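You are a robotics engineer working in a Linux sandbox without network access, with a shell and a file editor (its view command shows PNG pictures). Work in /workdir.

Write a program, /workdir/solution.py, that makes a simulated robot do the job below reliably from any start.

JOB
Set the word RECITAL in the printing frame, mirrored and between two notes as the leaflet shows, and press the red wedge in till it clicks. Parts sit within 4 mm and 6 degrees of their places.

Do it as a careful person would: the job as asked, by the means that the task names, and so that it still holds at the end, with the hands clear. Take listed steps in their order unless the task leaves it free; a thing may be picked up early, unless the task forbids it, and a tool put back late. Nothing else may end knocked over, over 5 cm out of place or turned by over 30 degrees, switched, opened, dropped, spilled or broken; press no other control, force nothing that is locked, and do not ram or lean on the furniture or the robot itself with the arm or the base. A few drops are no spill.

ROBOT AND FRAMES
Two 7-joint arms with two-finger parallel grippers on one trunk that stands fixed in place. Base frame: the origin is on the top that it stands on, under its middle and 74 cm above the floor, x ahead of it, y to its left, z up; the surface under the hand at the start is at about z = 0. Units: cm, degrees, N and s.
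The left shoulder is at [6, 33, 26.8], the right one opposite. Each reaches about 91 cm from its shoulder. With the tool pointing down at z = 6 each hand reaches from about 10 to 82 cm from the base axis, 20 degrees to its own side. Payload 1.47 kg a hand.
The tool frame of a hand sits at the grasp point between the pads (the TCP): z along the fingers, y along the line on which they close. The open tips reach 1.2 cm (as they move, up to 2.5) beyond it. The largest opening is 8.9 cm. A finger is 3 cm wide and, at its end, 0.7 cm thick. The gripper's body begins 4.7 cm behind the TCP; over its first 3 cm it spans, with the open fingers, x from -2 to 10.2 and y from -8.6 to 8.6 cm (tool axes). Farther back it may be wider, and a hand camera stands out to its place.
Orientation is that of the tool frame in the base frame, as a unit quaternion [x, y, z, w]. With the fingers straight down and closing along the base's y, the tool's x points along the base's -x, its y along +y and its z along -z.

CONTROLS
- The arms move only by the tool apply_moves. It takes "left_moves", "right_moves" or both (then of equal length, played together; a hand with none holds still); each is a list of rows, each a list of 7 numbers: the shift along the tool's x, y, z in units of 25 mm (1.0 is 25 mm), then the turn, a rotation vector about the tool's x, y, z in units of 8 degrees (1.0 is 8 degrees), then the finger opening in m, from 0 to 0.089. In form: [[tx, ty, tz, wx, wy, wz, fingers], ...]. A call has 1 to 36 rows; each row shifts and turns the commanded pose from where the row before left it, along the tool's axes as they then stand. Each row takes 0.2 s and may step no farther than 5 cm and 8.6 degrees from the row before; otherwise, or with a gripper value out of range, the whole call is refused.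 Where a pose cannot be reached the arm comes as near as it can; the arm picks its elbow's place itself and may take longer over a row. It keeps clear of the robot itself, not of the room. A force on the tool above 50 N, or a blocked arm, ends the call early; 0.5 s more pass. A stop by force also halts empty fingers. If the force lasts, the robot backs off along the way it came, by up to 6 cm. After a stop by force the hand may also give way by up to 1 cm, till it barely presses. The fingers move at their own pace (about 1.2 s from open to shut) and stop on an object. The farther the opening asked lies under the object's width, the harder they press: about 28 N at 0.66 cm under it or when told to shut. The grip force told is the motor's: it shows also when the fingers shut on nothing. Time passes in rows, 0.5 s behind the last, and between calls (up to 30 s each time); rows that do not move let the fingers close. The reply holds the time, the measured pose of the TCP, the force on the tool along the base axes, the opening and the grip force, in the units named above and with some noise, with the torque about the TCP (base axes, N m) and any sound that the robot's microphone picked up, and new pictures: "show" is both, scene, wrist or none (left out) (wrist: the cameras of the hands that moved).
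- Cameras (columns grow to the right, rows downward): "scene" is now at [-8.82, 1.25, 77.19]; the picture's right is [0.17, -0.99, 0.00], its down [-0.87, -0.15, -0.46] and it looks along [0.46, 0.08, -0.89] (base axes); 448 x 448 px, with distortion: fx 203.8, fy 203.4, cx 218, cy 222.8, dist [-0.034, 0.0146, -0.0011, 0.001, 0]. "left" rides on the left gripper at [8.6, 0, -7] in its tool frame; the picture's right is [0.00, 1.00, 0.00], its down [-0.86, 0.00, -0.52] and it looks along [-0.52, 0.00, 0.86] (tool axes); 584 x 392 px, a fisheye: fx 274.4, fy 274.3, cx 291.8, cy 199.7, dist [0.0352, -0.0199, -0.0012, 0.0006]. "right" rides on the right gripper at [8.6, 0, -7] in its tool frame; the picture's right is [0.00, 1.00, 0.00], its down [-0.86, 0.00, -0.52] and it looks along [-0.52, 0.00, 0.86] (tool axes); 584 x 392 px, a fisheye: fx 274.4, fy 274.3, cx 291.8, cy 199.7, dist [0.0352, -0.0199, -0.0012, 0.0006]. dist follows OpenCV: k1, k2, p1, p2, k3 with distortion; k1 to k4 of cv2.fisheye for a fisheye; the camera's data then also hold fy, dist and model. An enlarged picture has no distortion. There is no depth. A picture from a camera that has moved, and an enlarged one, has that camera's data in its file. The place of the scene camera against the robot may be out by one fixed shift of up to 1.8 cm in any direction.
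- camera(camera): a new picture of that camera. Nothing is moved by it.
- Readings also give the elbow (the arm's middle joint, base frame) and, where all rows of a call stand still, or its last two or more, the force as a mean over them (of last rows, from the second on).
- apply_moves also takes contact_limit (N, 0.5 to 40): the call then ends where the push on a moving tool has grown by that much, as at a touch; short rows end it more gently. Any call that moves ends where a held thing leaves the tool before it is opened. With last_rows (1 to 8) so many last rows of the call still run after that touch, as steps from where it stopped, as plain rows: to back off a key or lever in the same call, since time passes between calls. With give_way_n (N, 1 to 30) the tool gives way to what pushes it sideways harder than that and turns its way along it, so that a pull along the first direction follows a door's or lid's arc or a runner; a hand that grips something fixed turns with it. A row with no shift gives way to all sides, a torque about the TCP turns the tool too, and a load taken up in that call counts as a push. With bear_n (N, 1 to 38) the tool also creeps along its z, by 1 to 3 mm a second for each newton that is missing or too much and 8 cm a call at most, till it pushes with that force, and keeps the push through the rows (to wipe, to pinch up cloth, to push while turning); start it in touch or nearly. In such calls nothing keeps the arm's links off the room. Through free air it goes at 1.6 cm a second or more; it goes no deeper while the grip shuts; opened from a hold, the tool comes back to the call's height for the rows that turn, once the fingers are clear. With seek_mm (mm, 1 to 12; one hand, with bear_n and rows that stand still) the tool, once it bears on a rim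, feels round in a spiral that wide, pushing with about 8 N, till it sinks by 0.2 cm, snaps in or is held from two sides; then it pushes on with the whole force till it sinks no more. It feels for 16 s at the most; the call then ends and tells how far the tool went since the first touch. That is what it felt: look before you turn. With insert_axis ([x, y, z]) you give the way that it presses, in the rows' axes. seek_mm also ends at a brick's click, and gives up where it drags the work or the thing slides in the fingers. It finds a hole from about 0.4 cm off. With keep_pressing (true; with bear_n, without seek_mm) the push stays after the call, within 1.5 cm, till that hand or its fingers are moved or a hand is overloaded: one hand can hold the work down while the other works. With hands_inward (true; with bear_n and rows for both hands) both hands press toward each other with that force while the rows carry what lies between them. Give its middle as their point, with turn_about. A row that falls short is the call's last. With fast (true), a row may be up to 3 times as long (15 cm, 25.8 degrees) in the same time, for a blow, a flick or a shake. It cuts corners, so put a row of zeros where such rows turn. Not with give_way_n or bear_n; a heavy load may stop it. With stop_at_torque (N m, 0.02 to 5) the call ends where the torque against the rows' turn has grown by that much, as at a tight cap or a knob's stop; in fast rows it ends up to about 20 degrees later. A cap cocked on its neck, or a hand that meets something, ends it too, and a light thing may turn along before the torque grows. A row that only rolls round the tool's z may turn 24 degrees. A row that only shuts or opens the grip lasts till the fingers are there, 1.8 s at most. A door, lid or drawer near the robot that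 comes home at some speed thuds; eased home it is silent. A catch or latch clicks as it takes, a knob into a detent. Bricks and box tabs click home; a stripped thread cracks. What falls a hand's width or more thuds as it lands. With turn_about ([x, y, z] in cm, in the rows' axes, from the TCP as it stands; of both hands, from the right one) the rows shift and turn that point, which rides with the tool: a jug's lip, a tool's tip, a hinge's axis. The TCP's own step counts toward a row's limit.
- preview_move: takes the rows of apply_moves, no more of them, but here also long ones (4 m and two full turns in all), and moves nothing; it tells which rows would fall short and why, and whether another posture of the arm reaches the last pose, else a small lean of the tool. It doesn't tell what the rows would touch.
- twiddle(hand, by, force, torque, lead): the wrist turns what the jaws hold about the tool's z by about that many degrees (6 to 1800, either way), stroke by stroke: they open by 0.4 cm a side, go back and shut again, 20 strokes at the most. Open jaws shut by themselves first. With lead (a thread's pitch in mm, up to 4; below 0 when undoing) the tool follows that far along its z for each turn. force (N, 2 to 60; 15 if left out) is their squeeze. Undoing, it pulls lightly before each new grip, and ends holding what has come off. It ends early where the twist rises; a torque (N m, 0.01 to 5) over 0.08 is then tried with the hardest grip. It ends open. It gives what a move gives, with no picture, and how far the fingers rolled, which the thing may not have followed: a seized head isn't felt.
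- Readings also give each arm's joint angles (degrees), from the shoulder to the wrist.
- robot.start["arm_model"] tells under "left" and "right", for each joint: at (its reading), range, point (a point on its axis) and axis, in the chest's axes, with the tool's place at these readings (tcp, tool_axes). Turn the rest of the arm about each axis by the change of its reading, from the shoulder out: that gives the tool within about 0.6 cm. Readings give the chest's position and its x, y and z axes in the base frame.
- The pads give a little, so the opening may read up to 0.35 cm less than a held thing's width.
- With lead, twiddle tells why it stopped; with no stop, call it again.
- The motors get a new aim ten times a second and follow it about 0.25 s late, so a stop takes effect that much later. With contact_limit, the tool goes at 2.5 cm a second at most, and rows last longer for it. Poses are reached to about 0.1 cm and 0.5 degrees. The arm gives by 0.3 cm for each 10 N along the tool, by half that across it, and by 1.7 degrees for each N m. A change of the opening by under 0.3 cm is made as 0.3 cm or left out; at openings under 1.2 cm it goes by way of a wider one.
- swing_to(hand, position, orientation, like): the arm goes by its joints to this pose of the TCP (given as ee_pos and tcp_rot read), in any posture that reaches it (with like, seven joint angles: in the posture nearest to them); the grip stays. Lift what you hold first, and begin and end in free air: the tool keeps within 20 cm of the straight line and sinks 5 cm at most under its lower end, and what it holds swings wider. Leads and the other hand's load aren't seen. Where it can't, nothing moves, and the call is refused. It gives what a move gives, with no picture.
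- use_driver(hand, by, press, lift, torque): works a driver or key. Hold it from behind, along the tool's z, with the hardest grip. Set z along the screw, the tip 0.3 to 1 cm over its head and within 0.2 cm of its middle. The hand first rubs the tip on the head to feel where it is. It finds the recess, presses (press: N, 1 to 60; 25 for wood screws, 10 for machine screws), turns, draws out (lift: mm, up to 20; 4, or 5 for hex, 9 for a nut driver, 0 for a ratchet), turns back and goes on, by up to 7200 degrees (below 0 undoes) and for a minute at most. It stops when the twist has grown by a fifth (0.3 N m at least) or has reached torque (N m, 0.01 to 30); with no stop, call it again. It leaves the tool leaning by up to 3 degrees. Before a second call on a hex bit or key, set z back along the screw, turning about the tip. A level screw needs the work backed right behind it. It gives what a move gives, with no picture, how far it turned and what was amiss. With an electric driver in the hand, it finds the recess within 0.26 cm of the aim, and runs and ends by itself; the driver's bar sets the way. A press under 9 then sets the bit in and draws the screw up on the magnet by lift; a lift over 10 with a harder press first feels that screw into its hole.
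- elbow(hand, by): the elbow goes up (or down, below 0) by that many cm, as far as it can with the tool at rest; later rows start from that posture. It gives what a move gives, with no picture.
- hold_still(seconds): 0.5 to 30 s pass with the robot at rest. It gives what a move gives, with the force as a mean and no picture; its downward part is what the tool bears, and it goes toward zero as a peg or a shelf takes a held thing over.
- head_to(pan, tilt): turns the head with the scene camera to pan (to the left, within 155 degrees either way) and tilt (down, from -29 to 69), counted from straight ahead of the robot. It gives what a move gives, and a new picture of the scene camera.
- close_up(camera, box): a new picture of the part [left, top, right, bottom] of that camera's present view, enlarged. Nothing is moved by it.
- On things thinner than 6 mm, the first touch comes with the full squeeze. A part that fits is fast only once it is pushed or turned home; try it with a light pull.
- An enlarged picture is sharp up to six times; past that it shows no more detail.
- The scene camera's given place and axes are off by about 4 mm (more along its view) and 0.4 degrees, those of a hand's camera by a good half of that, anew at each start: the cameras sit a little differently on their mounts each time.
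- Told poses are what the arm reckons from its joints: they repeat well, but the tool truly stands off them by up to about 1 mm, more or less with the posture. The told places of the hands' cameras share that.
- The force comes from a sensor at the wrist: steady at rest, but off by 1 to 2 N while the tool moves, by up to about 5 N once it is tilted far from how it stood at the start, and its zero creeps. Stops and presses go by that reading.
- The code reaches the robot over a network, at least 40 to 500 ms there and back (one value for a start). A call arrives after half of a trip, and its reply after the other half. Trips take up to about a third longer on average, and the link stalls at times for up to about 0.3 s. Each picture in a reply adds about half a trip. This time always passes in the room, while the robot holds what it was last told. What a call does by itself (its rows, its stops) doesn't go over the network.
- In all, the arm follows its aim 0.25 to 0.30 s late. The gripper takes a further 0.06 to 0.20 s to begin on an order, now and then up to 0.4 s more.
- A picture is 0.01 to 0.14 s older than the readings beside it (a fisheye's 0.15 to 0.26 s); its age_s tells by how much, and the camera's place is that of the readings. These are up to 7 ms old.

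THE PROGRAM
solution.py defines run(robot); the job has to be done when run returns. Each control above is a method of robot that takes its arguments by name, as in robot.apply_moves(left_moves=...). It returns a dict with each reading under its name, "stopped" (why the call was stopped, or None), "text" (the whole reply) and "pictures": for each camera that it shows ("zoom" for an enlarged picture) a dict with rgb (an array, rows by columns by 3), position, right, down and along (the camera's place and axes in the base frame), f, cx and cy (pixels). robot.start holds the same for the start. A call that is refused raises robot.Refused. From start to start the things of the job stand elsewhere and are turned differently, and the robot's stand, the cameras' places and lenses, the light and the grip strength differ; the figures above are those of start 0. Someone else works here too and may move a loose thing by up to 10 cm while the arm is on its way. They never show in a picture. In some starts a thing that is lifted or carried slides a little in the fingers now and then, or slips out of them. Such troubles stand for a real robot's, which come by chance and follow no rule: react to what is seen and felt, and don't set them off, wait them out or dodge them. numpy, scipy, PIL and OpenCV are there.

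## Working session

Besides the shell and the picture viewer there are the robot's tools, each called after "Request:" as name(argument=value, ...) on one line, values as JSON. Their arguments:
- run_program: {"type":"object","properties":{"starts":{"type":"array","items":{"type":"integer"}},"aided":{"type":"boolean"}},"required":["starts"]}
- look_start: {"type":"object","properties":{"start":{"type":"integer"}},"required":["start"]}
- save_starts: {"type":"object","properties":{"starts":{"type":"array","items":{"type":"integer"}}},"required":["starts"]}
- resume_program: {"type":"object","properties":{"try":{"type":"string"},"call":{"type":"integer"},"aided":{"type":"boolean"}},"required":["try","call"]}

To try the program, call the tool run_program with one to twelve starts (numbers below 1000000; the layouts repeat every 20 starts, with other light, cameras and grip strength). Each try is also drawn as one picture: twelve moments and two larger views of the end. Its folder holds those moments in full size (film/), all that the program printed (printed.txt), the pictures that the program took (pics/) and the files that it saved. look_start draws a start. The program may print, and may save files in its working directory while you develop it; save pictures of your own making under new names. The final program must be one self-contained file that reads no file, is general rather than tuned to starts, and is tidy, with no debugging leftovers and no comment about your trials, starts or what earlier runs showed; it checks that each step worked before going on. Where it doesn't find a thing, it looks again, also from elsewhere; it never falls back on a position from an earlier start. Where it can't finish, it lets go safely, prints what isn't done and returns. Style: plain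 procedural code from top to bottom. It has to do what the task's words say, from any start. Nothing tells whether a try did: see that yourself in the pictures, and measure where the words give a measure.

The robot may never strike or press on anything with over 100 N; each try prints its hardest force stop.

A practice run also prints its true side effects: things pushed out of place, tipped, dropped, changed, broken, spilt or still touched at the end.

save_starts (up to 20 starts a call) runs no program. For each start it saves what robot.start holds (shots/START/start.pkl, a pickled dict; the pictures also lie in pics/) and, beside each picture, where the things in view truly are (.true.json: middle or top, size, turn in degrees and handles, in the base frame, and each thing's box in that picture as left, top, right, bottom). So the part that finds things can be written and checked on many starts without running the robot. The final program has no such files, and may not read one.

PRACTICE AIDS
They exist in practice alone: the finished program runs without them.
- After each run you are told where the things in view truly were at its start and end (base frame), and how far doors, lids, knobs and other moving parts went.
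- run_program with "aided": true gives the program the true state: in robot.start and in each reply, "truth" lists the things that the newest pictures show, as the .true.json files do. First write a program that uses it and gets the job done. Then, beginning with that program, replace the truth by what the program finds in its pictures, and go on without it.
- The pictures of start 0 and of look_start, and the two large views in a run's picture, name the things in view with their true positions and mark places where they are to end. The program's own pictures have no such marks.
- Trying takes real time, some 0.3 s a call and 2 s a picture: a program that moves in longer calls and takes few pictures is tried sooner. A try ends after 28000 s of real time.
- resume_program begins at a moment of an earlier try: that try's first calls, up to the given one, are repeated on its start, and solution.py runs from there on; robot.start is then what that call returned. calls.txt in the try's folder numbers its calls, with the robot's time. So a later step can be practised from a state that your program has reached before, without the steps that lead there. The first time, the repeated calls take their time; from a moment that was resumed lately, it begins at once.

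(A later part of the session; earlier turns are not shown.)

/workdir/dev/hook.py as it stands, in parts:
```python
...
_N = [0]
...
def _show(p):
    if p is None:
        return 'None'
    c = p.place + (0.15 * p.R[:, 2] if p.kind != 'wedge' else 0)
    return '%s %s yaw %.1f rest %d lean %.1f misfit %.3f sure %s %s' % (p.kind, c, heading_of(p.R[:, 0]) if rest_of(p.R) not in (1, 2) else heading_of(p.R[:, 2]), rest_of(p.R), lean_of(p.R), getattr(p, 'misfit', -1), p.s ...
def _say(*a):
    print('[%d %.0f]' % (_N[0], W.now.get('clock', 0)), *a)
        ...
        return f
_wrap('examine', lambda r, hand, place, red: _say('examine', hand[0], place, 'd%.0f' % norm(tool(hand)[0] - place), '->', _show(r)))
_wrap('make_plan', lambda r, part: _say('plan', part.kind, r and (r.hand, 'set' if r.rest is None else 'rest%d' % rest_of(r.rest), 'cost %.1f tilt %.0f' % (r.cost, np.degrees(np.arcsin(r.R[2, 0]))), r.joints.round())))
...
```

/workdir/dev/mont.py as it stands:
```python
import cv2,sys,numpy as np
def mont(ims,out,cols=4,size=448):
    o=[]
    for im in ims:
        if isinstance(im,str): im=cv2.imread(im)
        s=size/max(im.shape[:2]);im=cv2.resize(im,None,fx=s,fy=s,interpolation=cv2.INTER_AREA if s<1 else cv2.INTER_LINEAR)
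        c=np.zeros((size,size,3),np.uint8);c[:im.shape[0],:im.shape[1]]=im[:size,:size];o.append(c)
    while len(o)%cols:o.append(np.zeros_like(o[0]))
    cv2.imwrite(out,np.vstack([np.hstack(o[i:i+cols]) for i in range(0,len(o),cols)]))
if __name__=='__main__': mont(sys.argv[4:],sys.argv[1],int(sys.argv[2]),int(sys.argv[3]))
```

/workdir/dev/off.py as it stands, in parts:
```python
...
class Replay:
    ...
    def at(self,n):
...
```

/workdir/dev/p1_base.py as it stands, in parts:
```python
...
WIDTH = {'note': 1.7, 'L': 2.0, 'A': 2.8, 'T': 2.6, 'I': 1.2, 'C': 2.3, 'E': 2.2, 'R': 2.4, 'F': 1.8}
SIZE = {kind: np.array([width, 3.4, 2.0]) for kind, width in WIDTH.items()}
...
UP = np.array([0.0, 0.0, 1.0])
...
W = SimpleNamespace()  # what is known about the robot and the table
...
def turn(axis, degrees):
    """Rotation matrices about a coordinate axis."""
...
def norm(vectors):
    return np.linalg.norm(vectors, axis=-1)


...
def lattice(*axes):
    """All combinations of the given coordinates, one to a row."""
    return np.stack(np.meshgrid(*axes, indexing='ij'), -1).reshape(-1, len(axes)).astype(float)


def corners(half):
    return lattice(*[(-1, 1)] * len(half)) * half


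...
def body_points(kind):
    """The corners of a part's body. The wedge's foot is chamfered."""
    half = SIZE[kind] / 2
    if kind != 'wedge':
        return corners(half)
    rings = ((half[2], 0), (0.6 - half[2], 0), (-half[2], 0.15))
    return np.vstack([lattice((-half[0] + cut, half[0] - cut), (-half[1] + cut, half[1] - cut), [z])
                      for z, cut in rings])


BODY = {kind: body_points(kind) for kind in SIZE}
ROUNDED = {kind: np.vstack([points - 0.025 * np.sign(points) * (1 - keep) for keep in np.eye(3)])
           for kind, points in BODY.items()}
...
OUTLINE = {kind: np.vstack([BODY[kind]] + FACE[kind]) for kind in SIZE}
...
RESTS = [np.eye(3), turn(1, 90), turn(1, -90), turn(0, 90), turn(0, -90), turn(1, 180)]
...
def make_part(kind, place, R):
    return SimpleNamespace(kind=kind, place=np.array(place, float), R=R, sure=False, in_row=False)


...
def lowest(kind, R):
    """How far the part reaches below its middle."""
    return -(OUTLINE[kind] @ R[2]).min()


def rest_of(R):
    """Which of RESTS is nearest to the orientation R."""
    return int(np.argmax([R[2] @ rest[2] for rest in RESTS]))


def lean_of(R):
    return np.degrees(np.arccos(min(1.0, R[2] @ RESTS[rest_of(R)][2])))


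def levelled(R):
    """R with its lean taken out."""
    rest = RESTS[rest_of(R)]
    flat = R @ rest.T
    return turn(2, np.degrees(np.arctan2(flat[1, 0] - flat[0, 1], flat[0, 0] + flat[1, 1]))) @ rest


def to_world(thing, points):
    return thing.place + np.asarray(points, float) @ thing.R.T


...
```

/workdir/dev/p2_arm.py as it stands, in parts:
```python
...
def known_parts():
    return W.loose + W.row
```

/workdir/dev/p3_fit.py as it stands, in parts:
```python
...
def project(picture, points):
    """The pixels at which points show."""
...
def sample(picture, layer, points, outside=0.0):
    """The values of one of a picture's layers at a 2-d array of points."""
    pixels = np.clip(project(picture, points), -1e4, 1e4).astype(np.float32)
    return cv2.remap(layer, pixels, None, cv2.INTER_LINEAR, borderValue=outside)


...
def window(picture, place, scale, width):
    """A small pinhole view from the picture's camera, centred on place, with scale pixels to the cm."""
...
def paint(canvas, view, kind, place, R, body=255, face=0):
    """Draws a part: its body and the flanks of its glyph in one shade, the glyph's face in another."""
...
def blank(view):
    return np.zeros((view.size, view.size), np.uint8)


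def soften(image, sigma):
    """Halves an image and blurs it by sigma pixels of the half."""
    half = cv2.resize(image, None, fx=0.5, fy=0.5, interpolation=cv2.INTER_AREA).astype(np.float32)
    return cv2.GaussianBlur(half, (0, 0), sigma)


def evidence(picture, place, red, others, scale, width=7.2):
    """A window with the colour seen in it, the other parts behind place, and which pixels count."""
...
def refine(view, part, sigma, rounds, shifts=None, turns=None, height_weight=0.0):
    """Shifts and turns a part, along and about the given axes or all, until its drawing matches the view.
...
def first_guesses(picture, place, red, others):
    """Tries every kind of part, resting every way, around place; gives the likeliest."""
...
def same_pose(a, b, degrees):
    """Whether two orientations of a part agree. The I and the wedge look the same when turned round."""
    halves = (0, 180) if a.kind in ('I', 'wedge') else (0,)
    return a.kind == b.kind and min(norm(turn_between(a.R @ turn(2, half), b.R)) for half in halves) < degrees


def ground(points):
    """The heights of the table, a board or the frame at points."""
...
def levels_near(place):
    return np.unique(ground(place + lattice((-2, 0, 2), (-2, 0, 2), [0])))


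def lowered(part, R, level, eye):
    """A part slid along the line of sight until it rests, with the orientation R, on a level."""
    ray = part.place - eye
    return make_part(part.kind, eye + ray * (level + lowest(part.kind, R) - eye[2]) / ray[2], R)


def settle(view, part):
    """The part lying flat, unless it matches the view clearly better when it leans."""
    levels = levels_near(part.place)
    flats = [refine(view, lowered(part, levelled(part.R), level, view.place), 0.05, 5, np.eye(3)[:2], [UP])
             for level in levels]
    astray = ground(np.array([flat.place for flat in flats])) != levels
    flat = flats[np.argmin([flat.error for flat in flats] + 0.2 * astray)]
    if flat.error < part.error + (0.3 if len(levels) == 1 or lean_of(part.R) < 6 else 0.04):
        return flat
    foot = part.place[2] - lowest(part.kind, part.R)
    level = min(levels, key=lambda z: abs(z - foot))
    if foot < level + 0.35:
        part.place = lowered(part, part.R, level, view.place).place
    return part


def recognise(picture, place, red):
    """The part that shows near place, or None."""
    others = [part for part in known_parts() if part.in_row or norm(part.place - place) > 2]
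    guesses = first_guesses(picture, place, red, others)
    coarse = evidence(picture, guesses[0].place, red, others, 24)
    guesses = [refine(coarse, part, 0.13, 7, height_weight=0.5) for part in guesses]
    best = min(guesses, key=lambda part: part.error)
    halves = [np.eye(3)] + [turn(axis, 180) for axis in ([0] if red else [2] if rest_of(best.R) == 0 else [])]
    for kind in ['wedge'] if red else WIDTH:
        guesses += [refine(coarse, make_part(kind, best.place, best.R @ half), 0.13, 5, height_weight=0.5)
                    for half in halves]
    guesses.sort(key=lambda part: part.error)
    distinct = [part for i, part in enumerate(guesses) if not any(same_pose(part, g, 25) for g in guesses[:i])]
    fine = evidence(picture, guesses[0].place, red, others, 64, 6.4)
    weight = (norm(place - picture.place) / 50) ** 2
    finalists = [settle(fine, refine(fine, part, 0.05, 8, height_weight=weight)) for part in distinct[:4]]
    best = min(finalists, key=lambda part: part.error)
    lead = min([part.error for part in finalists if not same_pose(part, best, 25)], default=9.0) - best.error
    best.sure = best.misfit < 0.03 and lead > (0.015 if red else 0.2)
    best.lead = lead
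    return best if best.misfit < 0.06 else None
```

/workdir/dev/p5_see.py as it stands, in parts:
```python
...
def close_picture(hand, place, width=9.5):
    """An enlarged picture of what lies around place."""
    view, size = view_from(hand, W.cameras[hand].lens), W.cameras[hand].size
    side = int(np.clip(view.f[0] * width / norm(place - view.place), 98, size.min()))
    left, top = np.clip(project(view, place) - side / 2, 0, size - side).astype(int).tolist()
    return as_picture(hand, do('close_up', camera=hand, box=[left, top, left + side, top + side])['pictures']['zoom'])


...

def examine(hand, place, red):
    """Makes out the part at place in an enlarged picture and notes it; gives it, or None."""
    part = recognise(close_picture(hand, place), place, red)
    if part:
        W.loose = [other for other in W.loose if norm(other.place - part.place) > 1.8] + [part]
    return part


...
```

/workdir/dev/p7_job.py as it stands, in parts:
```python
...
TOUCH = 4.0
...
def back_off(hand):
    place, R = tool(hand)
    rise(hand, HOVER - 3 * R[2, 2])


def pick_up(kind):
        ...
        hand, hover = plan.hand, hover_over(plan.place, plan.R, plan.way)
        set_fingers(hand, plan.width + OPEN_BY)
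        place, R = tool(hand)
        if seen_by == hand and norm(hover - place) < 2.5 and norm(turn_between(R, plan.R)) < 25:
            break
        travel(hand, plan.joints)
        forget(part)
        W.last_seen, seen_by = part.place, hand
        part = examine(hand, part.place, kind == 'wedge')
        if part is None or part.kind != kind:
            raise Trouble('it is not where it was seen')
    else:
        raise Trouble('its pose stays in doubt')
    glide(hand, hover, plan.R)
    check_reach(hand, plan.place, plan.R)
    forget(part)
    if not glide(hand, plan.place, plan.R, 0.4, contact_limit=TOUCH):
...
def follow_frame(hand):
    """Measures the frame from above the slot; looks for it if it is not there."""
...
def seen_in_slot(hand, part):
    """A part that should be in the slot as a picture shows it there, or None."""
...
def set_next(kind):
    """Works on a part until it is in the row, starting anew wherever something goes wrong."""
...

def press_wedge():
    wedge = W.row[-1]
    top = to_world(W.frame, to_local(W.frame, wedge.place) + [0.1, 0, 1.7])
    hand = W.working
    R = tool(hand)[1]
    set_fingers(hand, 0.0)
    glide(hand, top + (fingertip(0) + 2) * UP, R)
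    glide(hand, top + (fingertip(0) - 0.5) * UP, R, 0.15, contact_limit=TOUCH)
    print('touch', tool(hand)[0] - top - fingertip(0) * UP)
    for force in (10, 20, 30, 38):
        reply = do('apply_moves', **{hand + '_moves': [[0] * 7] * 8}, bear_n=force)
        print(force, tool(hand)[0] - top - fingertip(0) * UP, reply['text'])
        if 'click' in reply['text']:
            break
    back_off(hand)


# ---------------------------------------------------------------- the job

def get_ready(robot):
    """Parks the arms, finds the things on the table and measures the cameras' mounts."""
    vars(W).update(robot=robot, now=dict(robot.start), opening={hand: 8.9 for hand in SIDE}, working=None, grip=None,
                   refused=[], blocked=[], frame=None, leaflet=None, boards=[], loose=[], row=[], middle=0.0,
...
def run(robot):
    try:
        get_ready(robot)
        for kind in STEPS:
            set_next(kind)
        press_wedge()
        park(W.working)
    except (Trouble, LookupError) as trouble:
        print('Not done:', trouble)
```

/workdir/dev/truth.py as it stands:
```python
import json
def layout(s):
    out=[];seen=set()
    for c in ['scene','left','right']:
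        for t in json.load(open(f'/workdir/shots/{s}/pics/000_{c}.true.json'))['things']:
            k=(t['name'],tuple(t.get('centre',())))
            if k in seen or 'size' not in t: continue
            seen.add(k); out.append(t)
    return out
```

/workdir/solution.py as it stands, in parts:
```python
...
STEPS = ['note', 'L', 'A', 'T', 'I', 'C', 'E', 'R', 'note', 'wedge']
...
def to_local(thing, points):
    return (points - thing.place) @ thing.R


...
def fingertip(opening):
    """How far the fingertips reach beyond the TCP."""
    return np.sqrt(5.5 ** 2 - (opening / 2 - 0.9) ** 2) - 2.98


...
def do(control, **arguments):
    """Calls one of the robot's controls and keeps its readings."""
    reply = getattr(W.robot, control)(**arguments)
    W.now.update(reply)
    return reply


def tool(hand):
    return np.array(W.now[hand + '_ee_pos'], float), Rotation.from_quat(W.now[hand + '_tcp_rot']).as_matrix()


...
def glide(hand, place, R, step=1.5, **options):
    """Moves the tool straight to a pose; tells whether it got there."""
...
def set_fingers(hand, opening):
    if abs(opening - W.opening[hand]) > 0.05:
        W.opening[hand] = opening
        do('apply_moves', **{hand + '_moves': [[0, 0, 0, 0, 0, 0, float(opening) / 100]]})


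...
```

View /workdir/v/w1.png

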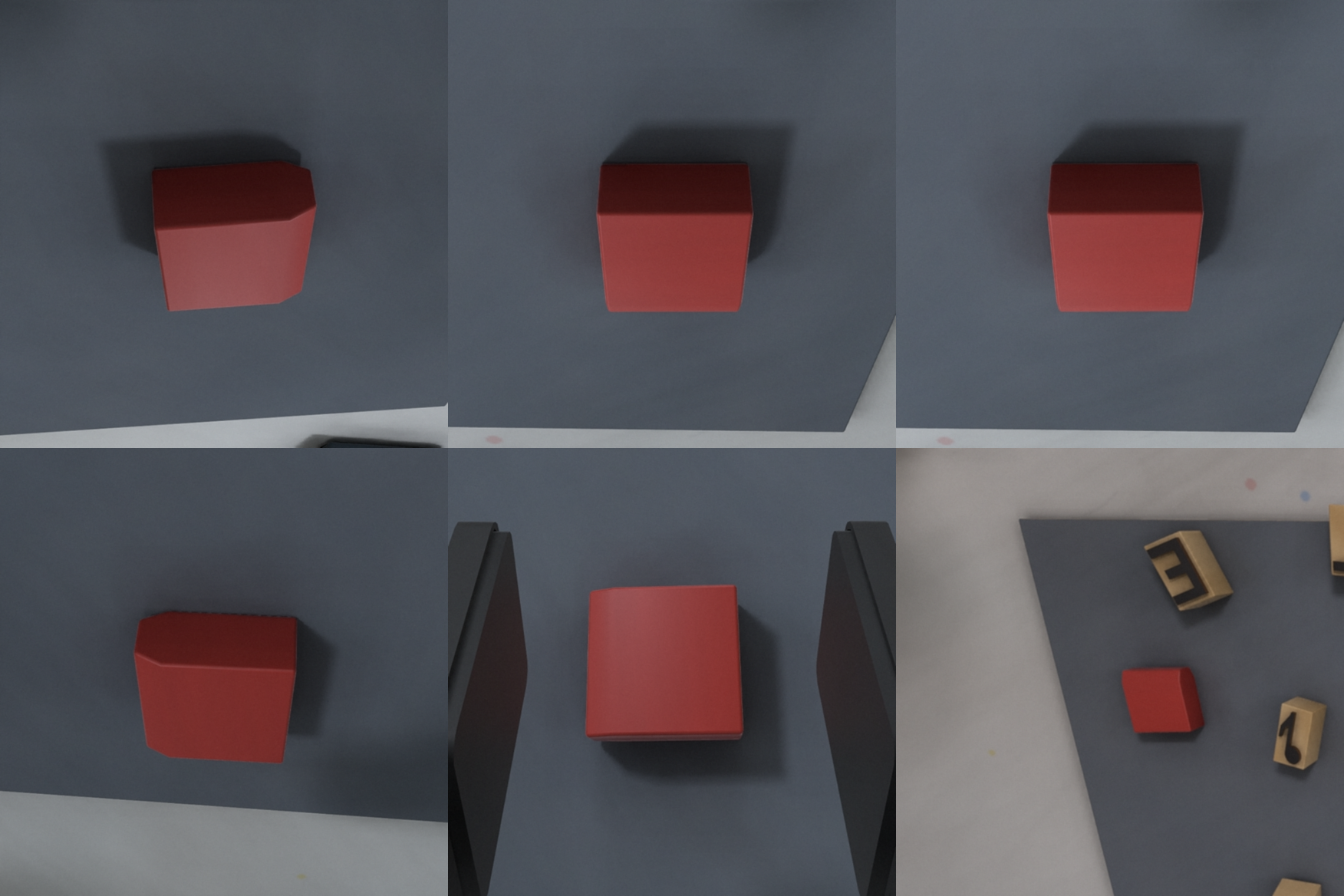

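```bash
cd /workdir; cat > /tmp/w2.py <<'E'
exec(open('/workdir/dev/off.py').read())
r=Replay(10)
ims=[]
for n in (24,328,331,634,637,654,657,708,712):
    h,p=r.at(n)
    R0=turn(2,1.6)@RESTS[1]
    place=np.array([26.94,-23.76,1.4])
    v=evidence(p,place,True,[],64,6.4)
    out=[];ps=[]
    for k in range(4):
        g=make_part('wedge',place,turn(2,90*k)@R0)
        g=refine(v,g,0.1,8,np.eye(3)[:2],[UP])
        g=refine(v,g,0.05,8,np.eye(3)[:2],[UP])
        f=refine(v,g,0.05,8,height_weight=0.04)
        out.append('%.3f/%.3f(%.1f)'%(g.error,f.error,lean_of(f.R)));ps.append(g)
    print(n,out)
    if n in (634,637,657,708):
        v=window(p,place,90,5.0)
        im=sample(p,p.rgb,v.points).copy()
        m=paint(blank(v),v,'wedge',ps[0].place,ps[0].R)
        cs,_=cv2.findContours(m,cv2.RETR_LIST,cv2.CHAIN_APPROX_NONE);cv2.drawContours(im,cs,-1,(0,255,0),1)
        for q in project(v,to_world(ps[0],BODY['wedge'])): cv2.circle(im,tuple(np.rint(q).astype(int).tolist()),2,(255,255,0),-1)
        ims.append(im[:,:,::-1])
cv2.imwrite('/workdir/v/w1.png',np.vstack([np.hstack(ims[:2]),np.hstack(ims[2:])]))
E
python3 /tmp/w2.py
```

```text
24 ['0.024/0.024(0.0)', '0.389/0.090(17.9)', '0.080/0.079(1.5)', '0.367/0.076(19.2)']
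328 ['0.133/0.013(3.6)', '0.396/0.049(2.1)', '0.287/0.031(7.4)', '0.406/0.048(2.7)']
331 ['0.026/0.012(0.7)', '0.399/0.123(7.1)', '0.147/0.122(1.4)', '0.221/0.061(4.4)']
634 ['0.031/0.017(0.7)', '0.386/0.138(7.1)', '0.154/0.123(1.4)', '0.210/0.067(4.2)']
637 ['0.129/0.014(4.4)', '0.392/0.053(4.5)', '0.271/0.031(8.1)', '0.394/0.047(4.9)']
654 ['0.116/0.014(4.2)', '0.369/0.049(4.6)', '0.251/0.034(8.0)', '0.388/0.050(5.2)']
657 ['0.019/0.017(0.4)', '0.240/0.058(5.2)', '0.134/0.116(2.1)', '0.419/0.127(8.2)']
708 ['0.058/0.019(6.8)', '0.701/0.182(26.8)', '0.096/0.048(2.9)', '0.583/0.505(6.5)']
712 ['0.106/0.013(4.3)', '0.370/0.051(4.6)', '0.254/0.033(8.0)', '0.376/0.051(5.5)']
```

View /workdir/v/w1.png

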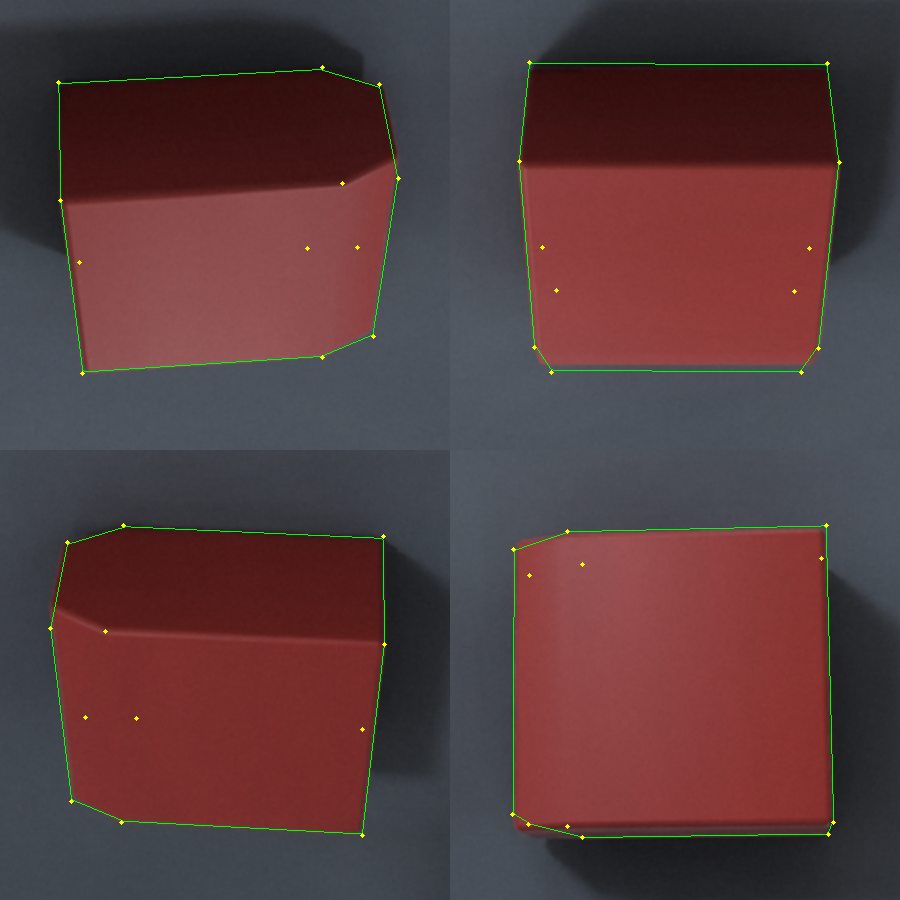

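```bash
cd /workdir; cat > /tmp/w3.py <<'E'
exec(open('/workdir/dev/off.py').read())
from scipy.optimize import minimize
r=Replay(10)
place=np.array([26.94,-23.76,1.4]);R0=turn(2,1.6)@RESTS[1]
views=[];pics=[]
for n in (328,331,654,657,708):
    h,p=r.at(n);pics.append(p)
    views.append(evidence(p,place,True,[],128,5.6))
def setshape(s):
    cx,cy,hc,w,d,hh,rr=s
    half=np.array([w,d,hh])/2
    pts=np.vstack([lattice((-half[0]+a,half[0]-a),(-half[1]+b,half[1]-b),[z]) for z,a,b in ((half[2],0,0),(hc-half[2],0,0),(-half[2],cx,cy))])
    BODY['wedge']=OUTLINE['wedge']=pts
    ROUNDED['wedge']=np.vstack([pts-rr*np.sign(pts)*(1-k) for k in np.eye(3)])
seen=[soften(v.seen,2.0) for v in views]
def res(x):
    setshape([*x[:3],1.6,3.2,3.4,0.025])
    out=[]
    for i,v in enumerate(views):
        q=x[3+4*i:7+4*i]
        out.append((soften(paint(blank(v),v,'wedge',place+q[:3],turn(2,q[3]*20)@R0),2.0)/255-seen[i]).ravel()/64)
    return np.concatenate(out+[x[5::4]*0.3])
x=np.r_[0.3,0,0.6,np.zeros(20)]
for it in range(12):
    f=res(x);J=np.array([(res(x+0.02*e)-res(x-0.02*e))/0.04 for e in np.eye(len(x))]).T
    x=x-np.linalg.solve(J.T@J+1e-3*np.eye(len(x)),J.T@f)
print(x[:3],x[3:].reshape(-1,4),f@f)
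ims=[]
for i in (1,2,3,4):
    p=pics[i];q=x[3+4*i:7+4*i];g=make_part('wedge',place+q[:3],turn(2,q[3]*20)@R0)
    v=window(p,place,90,5.0)
    im=sample(p,p.rgb,v.points).copy()
    m=paint(blank(v),v,'wedge',g.place,g.R)
    cs,_=cv2.findContours(m,cv2.RETR_LIST,cv2.CHAIN_APPROX_NONE);cv2.drawContours(im,cs,-1,(0,255,0),1)
    for q in project(v,to_world(g,BODY['wedge'])): cv2.circle(im,tuple(np.rint(q).astype(int).tolist()),2,(255,255,0),-1)
    ims.append(im[:,:,::-1])
cv2.imwrite('/workdir/v/w1.png',np.vstack([np.hstack(ims[:2]),np.hstack(ims[2:])]))
E
python3 /tmp/w3.py
```

```text
[0.29 0.02 0.59] [[-0.11 -0.08  0.    0.  ]
 [ 0.    0.06 -0.03  0.02]
 [-0.13 -0.06  0.02  0.  ]
 [-0.06 -0.15  0.01  0.01]
 [-0.02 -0.11 -0.14 -0.01]] 0.04728971736473931
```

View /workdir/v/w1.png

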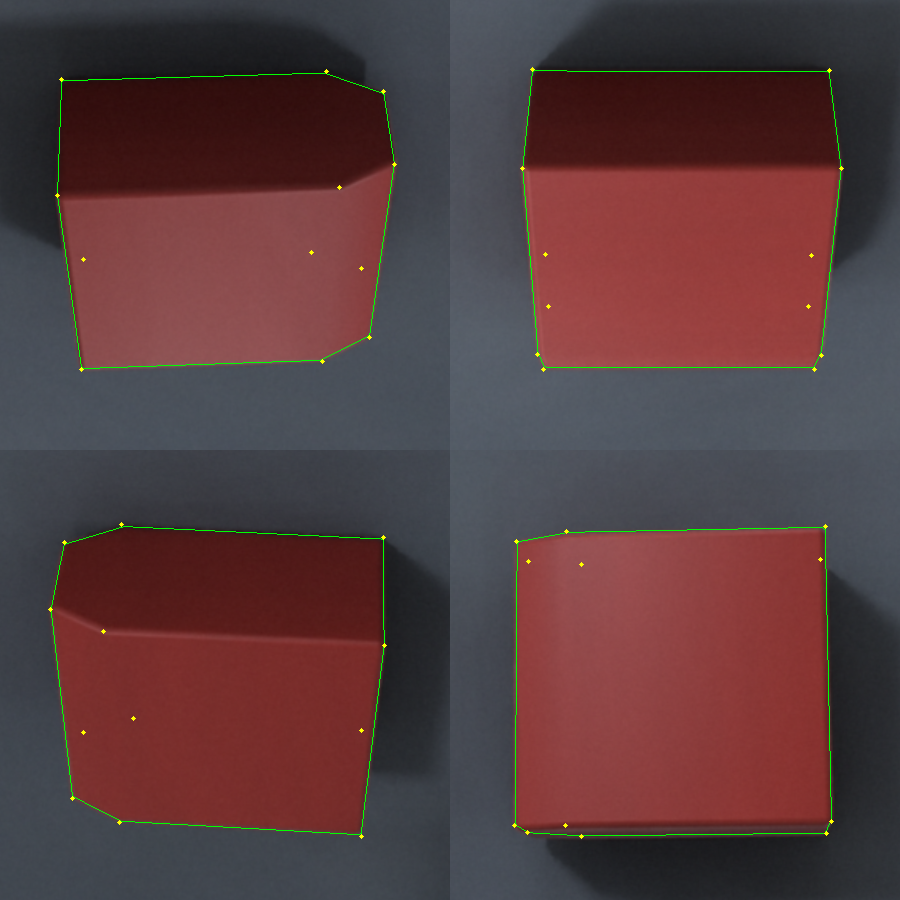

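```bash
cd /workdir; sed -n 1,12p runs/010_start0/calls.txt | cut -c1-160; sed -n 318,330p runs/010_start0/calls.txt | cut -c1-160
python3 - <<'E'
import re
p='dev/p1_base.py';s=open(p).read()
s=s.replace('''    """The corners of a part's body. The wedge's foot is chamfered."""
    half = SIZE[kind] / 2
    if kind != 'wedge':
        return corners(half)
    rings = ((half[2], 0), (0.6 - half[2], 0), (-half[2], 0.15))
    return np.vstack([lattice((-half[0] + cut, half[0] - cut), (-half[1] + cut, half[1] - cut), [z])
                      for z, cut in rings])
''','''    """The corners of a part's body. The wedge gets thinner toward its foot."""
    x, y, z = SIZE[kind] / 2
    rings = [(x, z), (x, 0.6 - z), (x - 0.3, -z)] if kind == 'wedge' else [(x, z), (x, -z)]
    return np.vstack([lattice((-half, half), (-y, y), [height]) for half, height in rings])
''')
s=s.replace("R=R, sure=False, in_row=False)","R=R, sure=False, lead=0.0, in_row=False)")
open(p,'w').write(s)
p='dev/p3_fit.py';s=open(p).read()
a=s.index('def settle(');s=s[:a]+'''def settle(view, part):
    """The part lying flat, unless it matches the view clearly better when it leans."""
    levels = levels_near(part.place)
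    flats = [refine(view, lowered(part, levelled(part.R), level, view.place), 0.05, 5, np.eye(3)[:2], [UP])
             for level in levels]
    for flat, level in zip(flats, levels):
        flat.error += 0.2 * (ground(flat.place[None])[0] != level)
    part.error += 0.3 if len(levels) == 1 or lean_of(part.R) < 6 else 0.04
    foot = part.place[2] - lowest(part.kind, part.R)
    level = min(levels, key=lambda z: abs(z - foot))
    if foot < level + 0.35:
        part.place = lowered(part, part.R, level, view.place).place
    return min(flats + [part], key=lambda fitted: fitted.error)


def recognise(picture, place, red, before=None):
    """The part that shows near place, or None. What was seen there before counts where the picture leaves doubt."""
    others = [part for part in known_parts() if part.in_row or norm(part.place - place) > 2]
    guesses = first_guesses(picture, place, red, others)
    coarse = evidence(picture, guesses[0].place, red, others, 24)
    guesses = [refine(coarse, part, 0.13, 7, height_weight=0.5) for part in guesses]
    best = min(guesses, key=lambda part: part.error)
    twins = turn(0, [0, 90, 180, 270]) if red else turn(2, [0, 180] if rest_of(best.R) == 0 else [0])
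    guesses += [refine(coarse, make_part(kind, best.place, best.R @ twin), 0.13, 5, height_weight=0.5)
                for kind in (['wedge'] if red else WIDTH) for twin in twins]
    guesses.sort(key=lambda part: part.error)
    distinct = [part for i, part in enumerate(guesses) if not any(same_pose(part, g, 25) for g in guesses[:i])]
    fine = evidence(picture, guesses[0].place, red, others, 64, 6.4)
    weight = (norm(place - picture.place) / 50) ** 2
    finalists = [settle(fine, refine(fine, part, 0.05, 8, height_weight=weight)) for part in distinct[:5]]
    for part in finalists:
        if before and same_pose(part, before, 20) and norm(part.place - before.place) < 1.2:
            part.error -= min(before.lead, 0.3) / 2
    best = min(finalists, key=lambda part: part.error)
    best.lead = min([part.error for part in finalists if not same_pose(part, best, 25)], default=9.0) - best.error
    best.sure = best.misfit < 0.03 and best.lead > (0.06 if red else 0.2)
    return best if best.misfit < 0.06 else None
'''
open(p,'w').write(s)
E
cat > /tmp/w2.py <<'E'
exec(open('/workdir/dev/off.py').read())
r=Replay(10)
for n in (24,328,331,634,637,654,657,708,712,795,798):
    h,p=r.at(n)
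    W.loose=[]
    t=time.time();g=recognise(p,np.array([26.94,-23.76,1.4]),True)
    print(n,g.place,g.R[:,2],'lean %.1f err %.3f lead %.3f'%(lean_of(g.R),g.error,g.lead),'%.1fs'%(time.time()-t))
E
python3 /tmp/w2.py
```

```text
1 2.1 s apply_moves
2 3.8 s apply_moves
3 6.3 s apply_moves
4 8.3 s apply_moves
5 11.1 s swing_to
6 13.8 s swing_to
7 15.1 s hold_still
8 17.6 s swing_to
9 20.1 s swing_to
10 21.5 s hold_still
11 25.3 s swing_to
12 26.8 s hold_still
318 568.4 s apply_moves
319 570.6 s apply_moves
320 571.9 s apply_moves
321 573.9 s apply_moves
322 574.3 s camera
323 574.9 s close_up
324 577.2 s apply_moves
325 578.9 s swing_to
326 580.5 s swing_to
327 581.9 s hold_still
328 582.4 s close_up
329 585.0 s swing_to
330 586.4 s hold_still
24 [ 26.93 -23.61   1.4 ] [1.   0.02 0.  ] lean 0.0 err 0.010 lead 0.071 0.3s
328 [ 26.82 -23.84   1.4 ] [1.   0.03 0.  ] lean 0.0 err 0.003 lead 0.097 0.2s
331 [ 26.94 -23.73   1.4 ] [1.   0.03 0.  ] lean 0.0 err 0.010 lead 0.139 0.2s
634 [ 26.93 -23.75   1.4 ] [1.   0.04 0.  ] lean 0.0 err 0.011 lead 0.151 0.3s
637 [ 26.84 -23.79   1.4 ] [1.   0.03 0.  ] lean 0.0 err 0.003 lead 0.089 0.2s
654 [ 26.79 -23.82   1.4 ] [1.   0.03 0.  ] lean 0.0 err 0.003 lead 0.072 0.2s
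657 [ 26.88 -23.93   1.4 ] [1.   0.03 0.  ] lean 0.0 err 0.004 lead 0.132 0.3s
708 [ 26.92 -23.89   1.4 ] [1.   0.02 0.  ] lean 0.0 err 0.047 lead 0.028 0.3s
712 [ 26.82 -23.83   1.4 ] [1.   0.03 0.  ] lean 0.0 err 0.003 lead 0.079 0.2s
795 [ 26.95 -23.74   1.4 ] [1.   0.03 0.  ] lean 0.0 err 0.011 lead 0.152 0.3s
798 [ 26.82 -23.81   1.4 ] [1.   0.03 0.  ] lean 0.0 err 0.006 lead 0.094 0.2s
```

```bash
cd /workdir; cat > dev/build.sh <<'E'
#!/bin/bash
# build.sh | build.sh dev | build.sh dev RUN N
cd /workdir
cat dev/p[0-9]_*.py > solution.py
if [ "$1" = dev ]; then
cat dev/hook.py >> solution.py
if [ -n "$2" ]; then
python3 - $2 $3 >> solution.py <<'P'
import sys,glob,pickle,base64
d=glob.glob('/workdir/runs/%03d_*'%int(sys.argv[1]))[0]
e=[e for e in pickle.load(open(d+'/log.pkl','rb')) if e['n']==int(sys.argv[2])][0]
print('import base64 as _b64')
print('def get_ready(robot):')
print('    vars(W).update(_pickle.loads(_b64.b64decode(%r)))'%base64.b64encode(e['state']).decode())
print('    W.robot, W.now = robot, dict(robot.start)')
print('    _N[0] = %d'%(e['n']-1))
P
fi
fi
python3 -c "import ast;ast.parse(open('solution.py').read())" && wc -l solution.py
E
python3 - <<'E'
p='dev/p5_see.py';s=open(p).read()
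s=s.replace('''def examine(hand, place, red):
    """Makes out the part at place in an enlarged picture and notes it; gives it, or None."""
    part = recognise(close_picture(hand, place), place, red)
''','''def examine(hand, place, red, before=None):
    """Makes out the part at place in an enlarged picture and notes it; gives it, or None."""
    part = recognise(close_picture(hand, place), place, red, before)
''')
open(p,'w').write(s)
p='dev/p7_job.py';s=open(p).read()
s=s.replace("part = examine(hand, part.place, kind == 'wedge')","part = examine(hand, part.place, kind == 'wedge', part)")
s=s.replace('''        for kind in STEPS:
            set_next(kind)
''','''        while len(W.row) < len(STEPS):
            set_next(STEPS[len(W.row)])
''')
a=s.index('def press_wedge');b=s.index('# ---------------------------------------------------------------- the job')
s=s[:a]+'''def press_wedge():
    wedge = W.row[-1]
    top = to_world(W.frame, to_local(W.frame, wedge.place) + [0.1, 0, 1.7])
    hand = W.working
    R = tool(hand)[1]
    set_fingers(hand, 0.0)
    glide(hand, top + (fingertip(0) + 2) * UP, R)
    glide(hand, top + (fingertip(0) - 0.5) * UP, R, 0.15, contact_limit=TOUCH)
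    print('touch', tool(hand)[0] - top - fingertip(0) * UP)
    for k in range(14):
        reply = do('apply_moves', **{hand + '_moves': [[0, 0, 0.08, 0, 0, 0, 0], [0] * 7, [0] * 7]})
        print(k, tool(hand)[0] - top - fingertip(0) * UP, reply[hand + '_wrist_force'], reply['stopped'])
        if 'click' in reply['text'] or reply['stopped']:
            print(reply)
            break
    back_off(hand)
    set_fingers(hand, 5)
    follow_frame(hand)
    seen_in_slot(hand, wedge)


'''+s[b:]
open(p,'w').write(s)
p='dev/hook.py';s=open(p).read()
s=s.replace("lambda r, hand, place, red: _say('examine'","lambda r, hand, place, red, before=None: _say('examine'")
s=s.replace("misfit %.3f sure %s %s'","misfit %.3f lead %.2f %s'").replace("getattr(p, 'misfit', -1), p.sure,","getattr(p, 'misfit', -1), getattr(p, 'lead', 0),")
open(p,'w').write(s)
E
dev/build.sh dev 10 328
```

```text
1512 solution.py
```

Request:
resume_program(try="010_start0", call=327, aided=true)

```text
start 0: the program ran to its end; ended at 1087 s after 263 calls; force stops 1, the hardest at 51 N; side effects: none; picture: runs/011_start0/film.png
truly, at the start (base frame, cm): printing frame middle [22.4, 5.3, 0.8], turned -110.0 degrees; music note block middle [36.5, 28.7, 1.8], turned 112.0 degrees; letter l block middle [18.5, -11.8, 1.8], turned 85.0 degrees; letter a block middle [37.9, 22.9, 1.8], turned -45.0 degrees; letter t block middle [19.8, 36.3, 1.8], turned -158.0 degrees; letter i block middle [38.3, 37.4, 1.8], turned 124.0 degrees; letter c block middle [40.0, -18.3, 1.7], turned 78.0 degrees; letter e block middle [20.0, -20.8, 1.8], turned 111.0 degrees; letter r block middle [21.9, 24.4, 1.8], turned -119.0 degrees; music note block middle [28.7, -16.3, 1.8],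 turned 73.0 degrees; red locking wedge middle [26.9, -23.8, 1.4], turned 180.0 degrees; type setting leaflet middle [54.9, -4.9, 13.3], turned -91.0 degrees; letter f block middle [28.3, 26.0, 1.8], turned -97.0 degrees; second type board middle [28.5, -20.5, 0.3], turned -90.0 degrees; first type board middle [28.8, 30.0, 0.3], turned -97.0 degrees; blue paint bottle middle [63.0, 33.1, 7.8], turned -68.0 degrees
truly, at the end (base frame, cm): printing frame middle [22.4, 5.3, 0.8], turned -110.0 degrees; music note block middle [26.2, 14.1, 1.9], turned -110.0 degrees; letter l block middle [25.6, 12.3, 1.9], turned -110.0 degrees; letter a block middle [24.7, 10.1, 1.9], turned -110.0 degrees; letter t block middle [23.8, 7.6, 1.9], turned -110.0 degrees; letter i block middle [23.1, 5.8, 1.9], turned 70.0 degrees; letter c block middle [22.5, 4.1, 1.9], turned -110.0 degrees; letter e block middle [21.7, 2.0, 1.9], turned -110.0 degrees; letter r block middle [21.0, -0.1, 1.9], turned -110.0 degrees; music note block middle [20.2, -2.1, 1.9], turned -110.0 degrees; red locking wedge middle [19.6, -3.8, 2.4], turned -111.0 degrees
 its limit at 51 N (the readings are from after the stop); the commanded pose is now the measured one', 'truth': [{'name': 'printing frame', 'centre': [22.4, 5.3, 0.8], 'size': [23.1, 6.9, 1.6], 'yaw': -110.0, 'tilt': 0, 'foot_top_z': [0.0, 1.6]}, {'name': 'music note block', 'centre': [26.2, 14.1, 1.9], 'size': [1.7, 3.4, 2.3], 'yaw': -110.0, 'tilt': 0, 'foot_top_z': [0.7, 3.0]}, {'name': 'letter l block', 'centre': [25.6, 12.3, 1.9], 'size': [2.0, 3.4, 2.3], 'yaw': -110.0, 'tilt': 0, 'foot_top_z': [0.7, 3.0]}, {'name': 'letter a block', 'centre': [24.7, 10.1, 1.9], 'size': [2.8, 3.4, 2.3], 'yaw': -110.0, 'tilt': 0, 'foot_top_z': [0.7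, 3.0]}, {'name': 'letter t block', 'centre': [23.8, 7.6, 1.9], 'size': [2.6, 3.4, 2.3], 'yaw': -110.0, 'tilt': 0, 'foot_top_z': [0.7, 3.0]}, {'name': 'letter i block', 'centre': [23.1, 5.8, 1.9], 'size': [1.2, 3.4, 2.3], 'yaw': 70.0, 'tilt': 0, 'foot_top_z': [0.7, 3.0]}, {'name': 'letter c block', 'centre': [22.5, 4.1, 1.9], 'size': [2.3, 3.4, 2.3], 'yaw': -110.0, 'tilt': 0, 'foot_top_z': [0.7, 3.0]}, {'name': 'letter e block', 'centre': [21.7, 2.0, 1.9], 'size': [2.2, 3.4, 2.3], 'yaw': -110.0, 'tilt': 0, 'foot_top_z': [0.7, 3.0]}, {'name': 'letter r block', 'centre': [21.0, -0.1, 1.9], 'size': [2.4, 3.4, 2.3], 'yaw': -110.0, 'tilt': 0, 'foot_top_z': [0.7, 3.0]}, {'name': 'music note block', 'centre': [20.2, -2.1, 1.9], 'size': [1.7, 3.4, 2.3], 'yaw': -110.0, 'tilt': 0, 'foot_top_z': [0.7, 3.0]}, {'name': 'red locking wedge', 'centre': [19.6, -3.8, 2.4], 'size': [1.6, 3.2, 3.4], 'yaw': -111.0, 'tilt': 0, 'foot_top_z': [0.7, 4.1]}, {'name': 'second type board', 'centre': [28.5, -20.5, 0.3], 'size': [19.0, 22.0, 0.6], 'yaw': -90.0, 'tilt': 0, 'foot_top_z': [0.0, 0.6]}, {'name': 'letter f block', 'centre': [28.3, 26.0, 1.8], 'size': [1.8, 3.4, 2.3], 'yaw': -97.0, 'tilt': 0, 'foot_top_z': [0.6, 2.9]}, {'name': 'type setting leaflet', 'centre': [54.9, -4.9, 13.3], 'size': [42.0, 19.3, 26.5], 'yaw': -91.0, 'tilt': 0, 'foot_top_z': [0.0, 26.5]}, {'name': 'first type board', 'centre': [28.8, 30.0, 0.3], 'size': [19.0, 22.0, 0.6], 'yaw': -97.0, 'tilt': 0, 'foot_top_z': [0.0, 0.6]}], 'pictures': {}}
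[587 1082] frame (array([22.39,  5.13]), '-110.61', 254, 'med 0.014 in 0.99')  TRUE [22.4, 5.3, 0.8] yaw -110.0 tilt 0
[588 1082] in slot (array([-0.14, -0.02,  0.01]), array([ 0.22,  4.34, -1.01])) wedge [19.6  -3.67  2.49] yaw -111.6 rest 0 lean 4.3 misfit 0.004 lead 0.00 TRUE [19.6, -3.8, 2.4] yaw -111.0 tilt 0
[590 1087] real time 446
```

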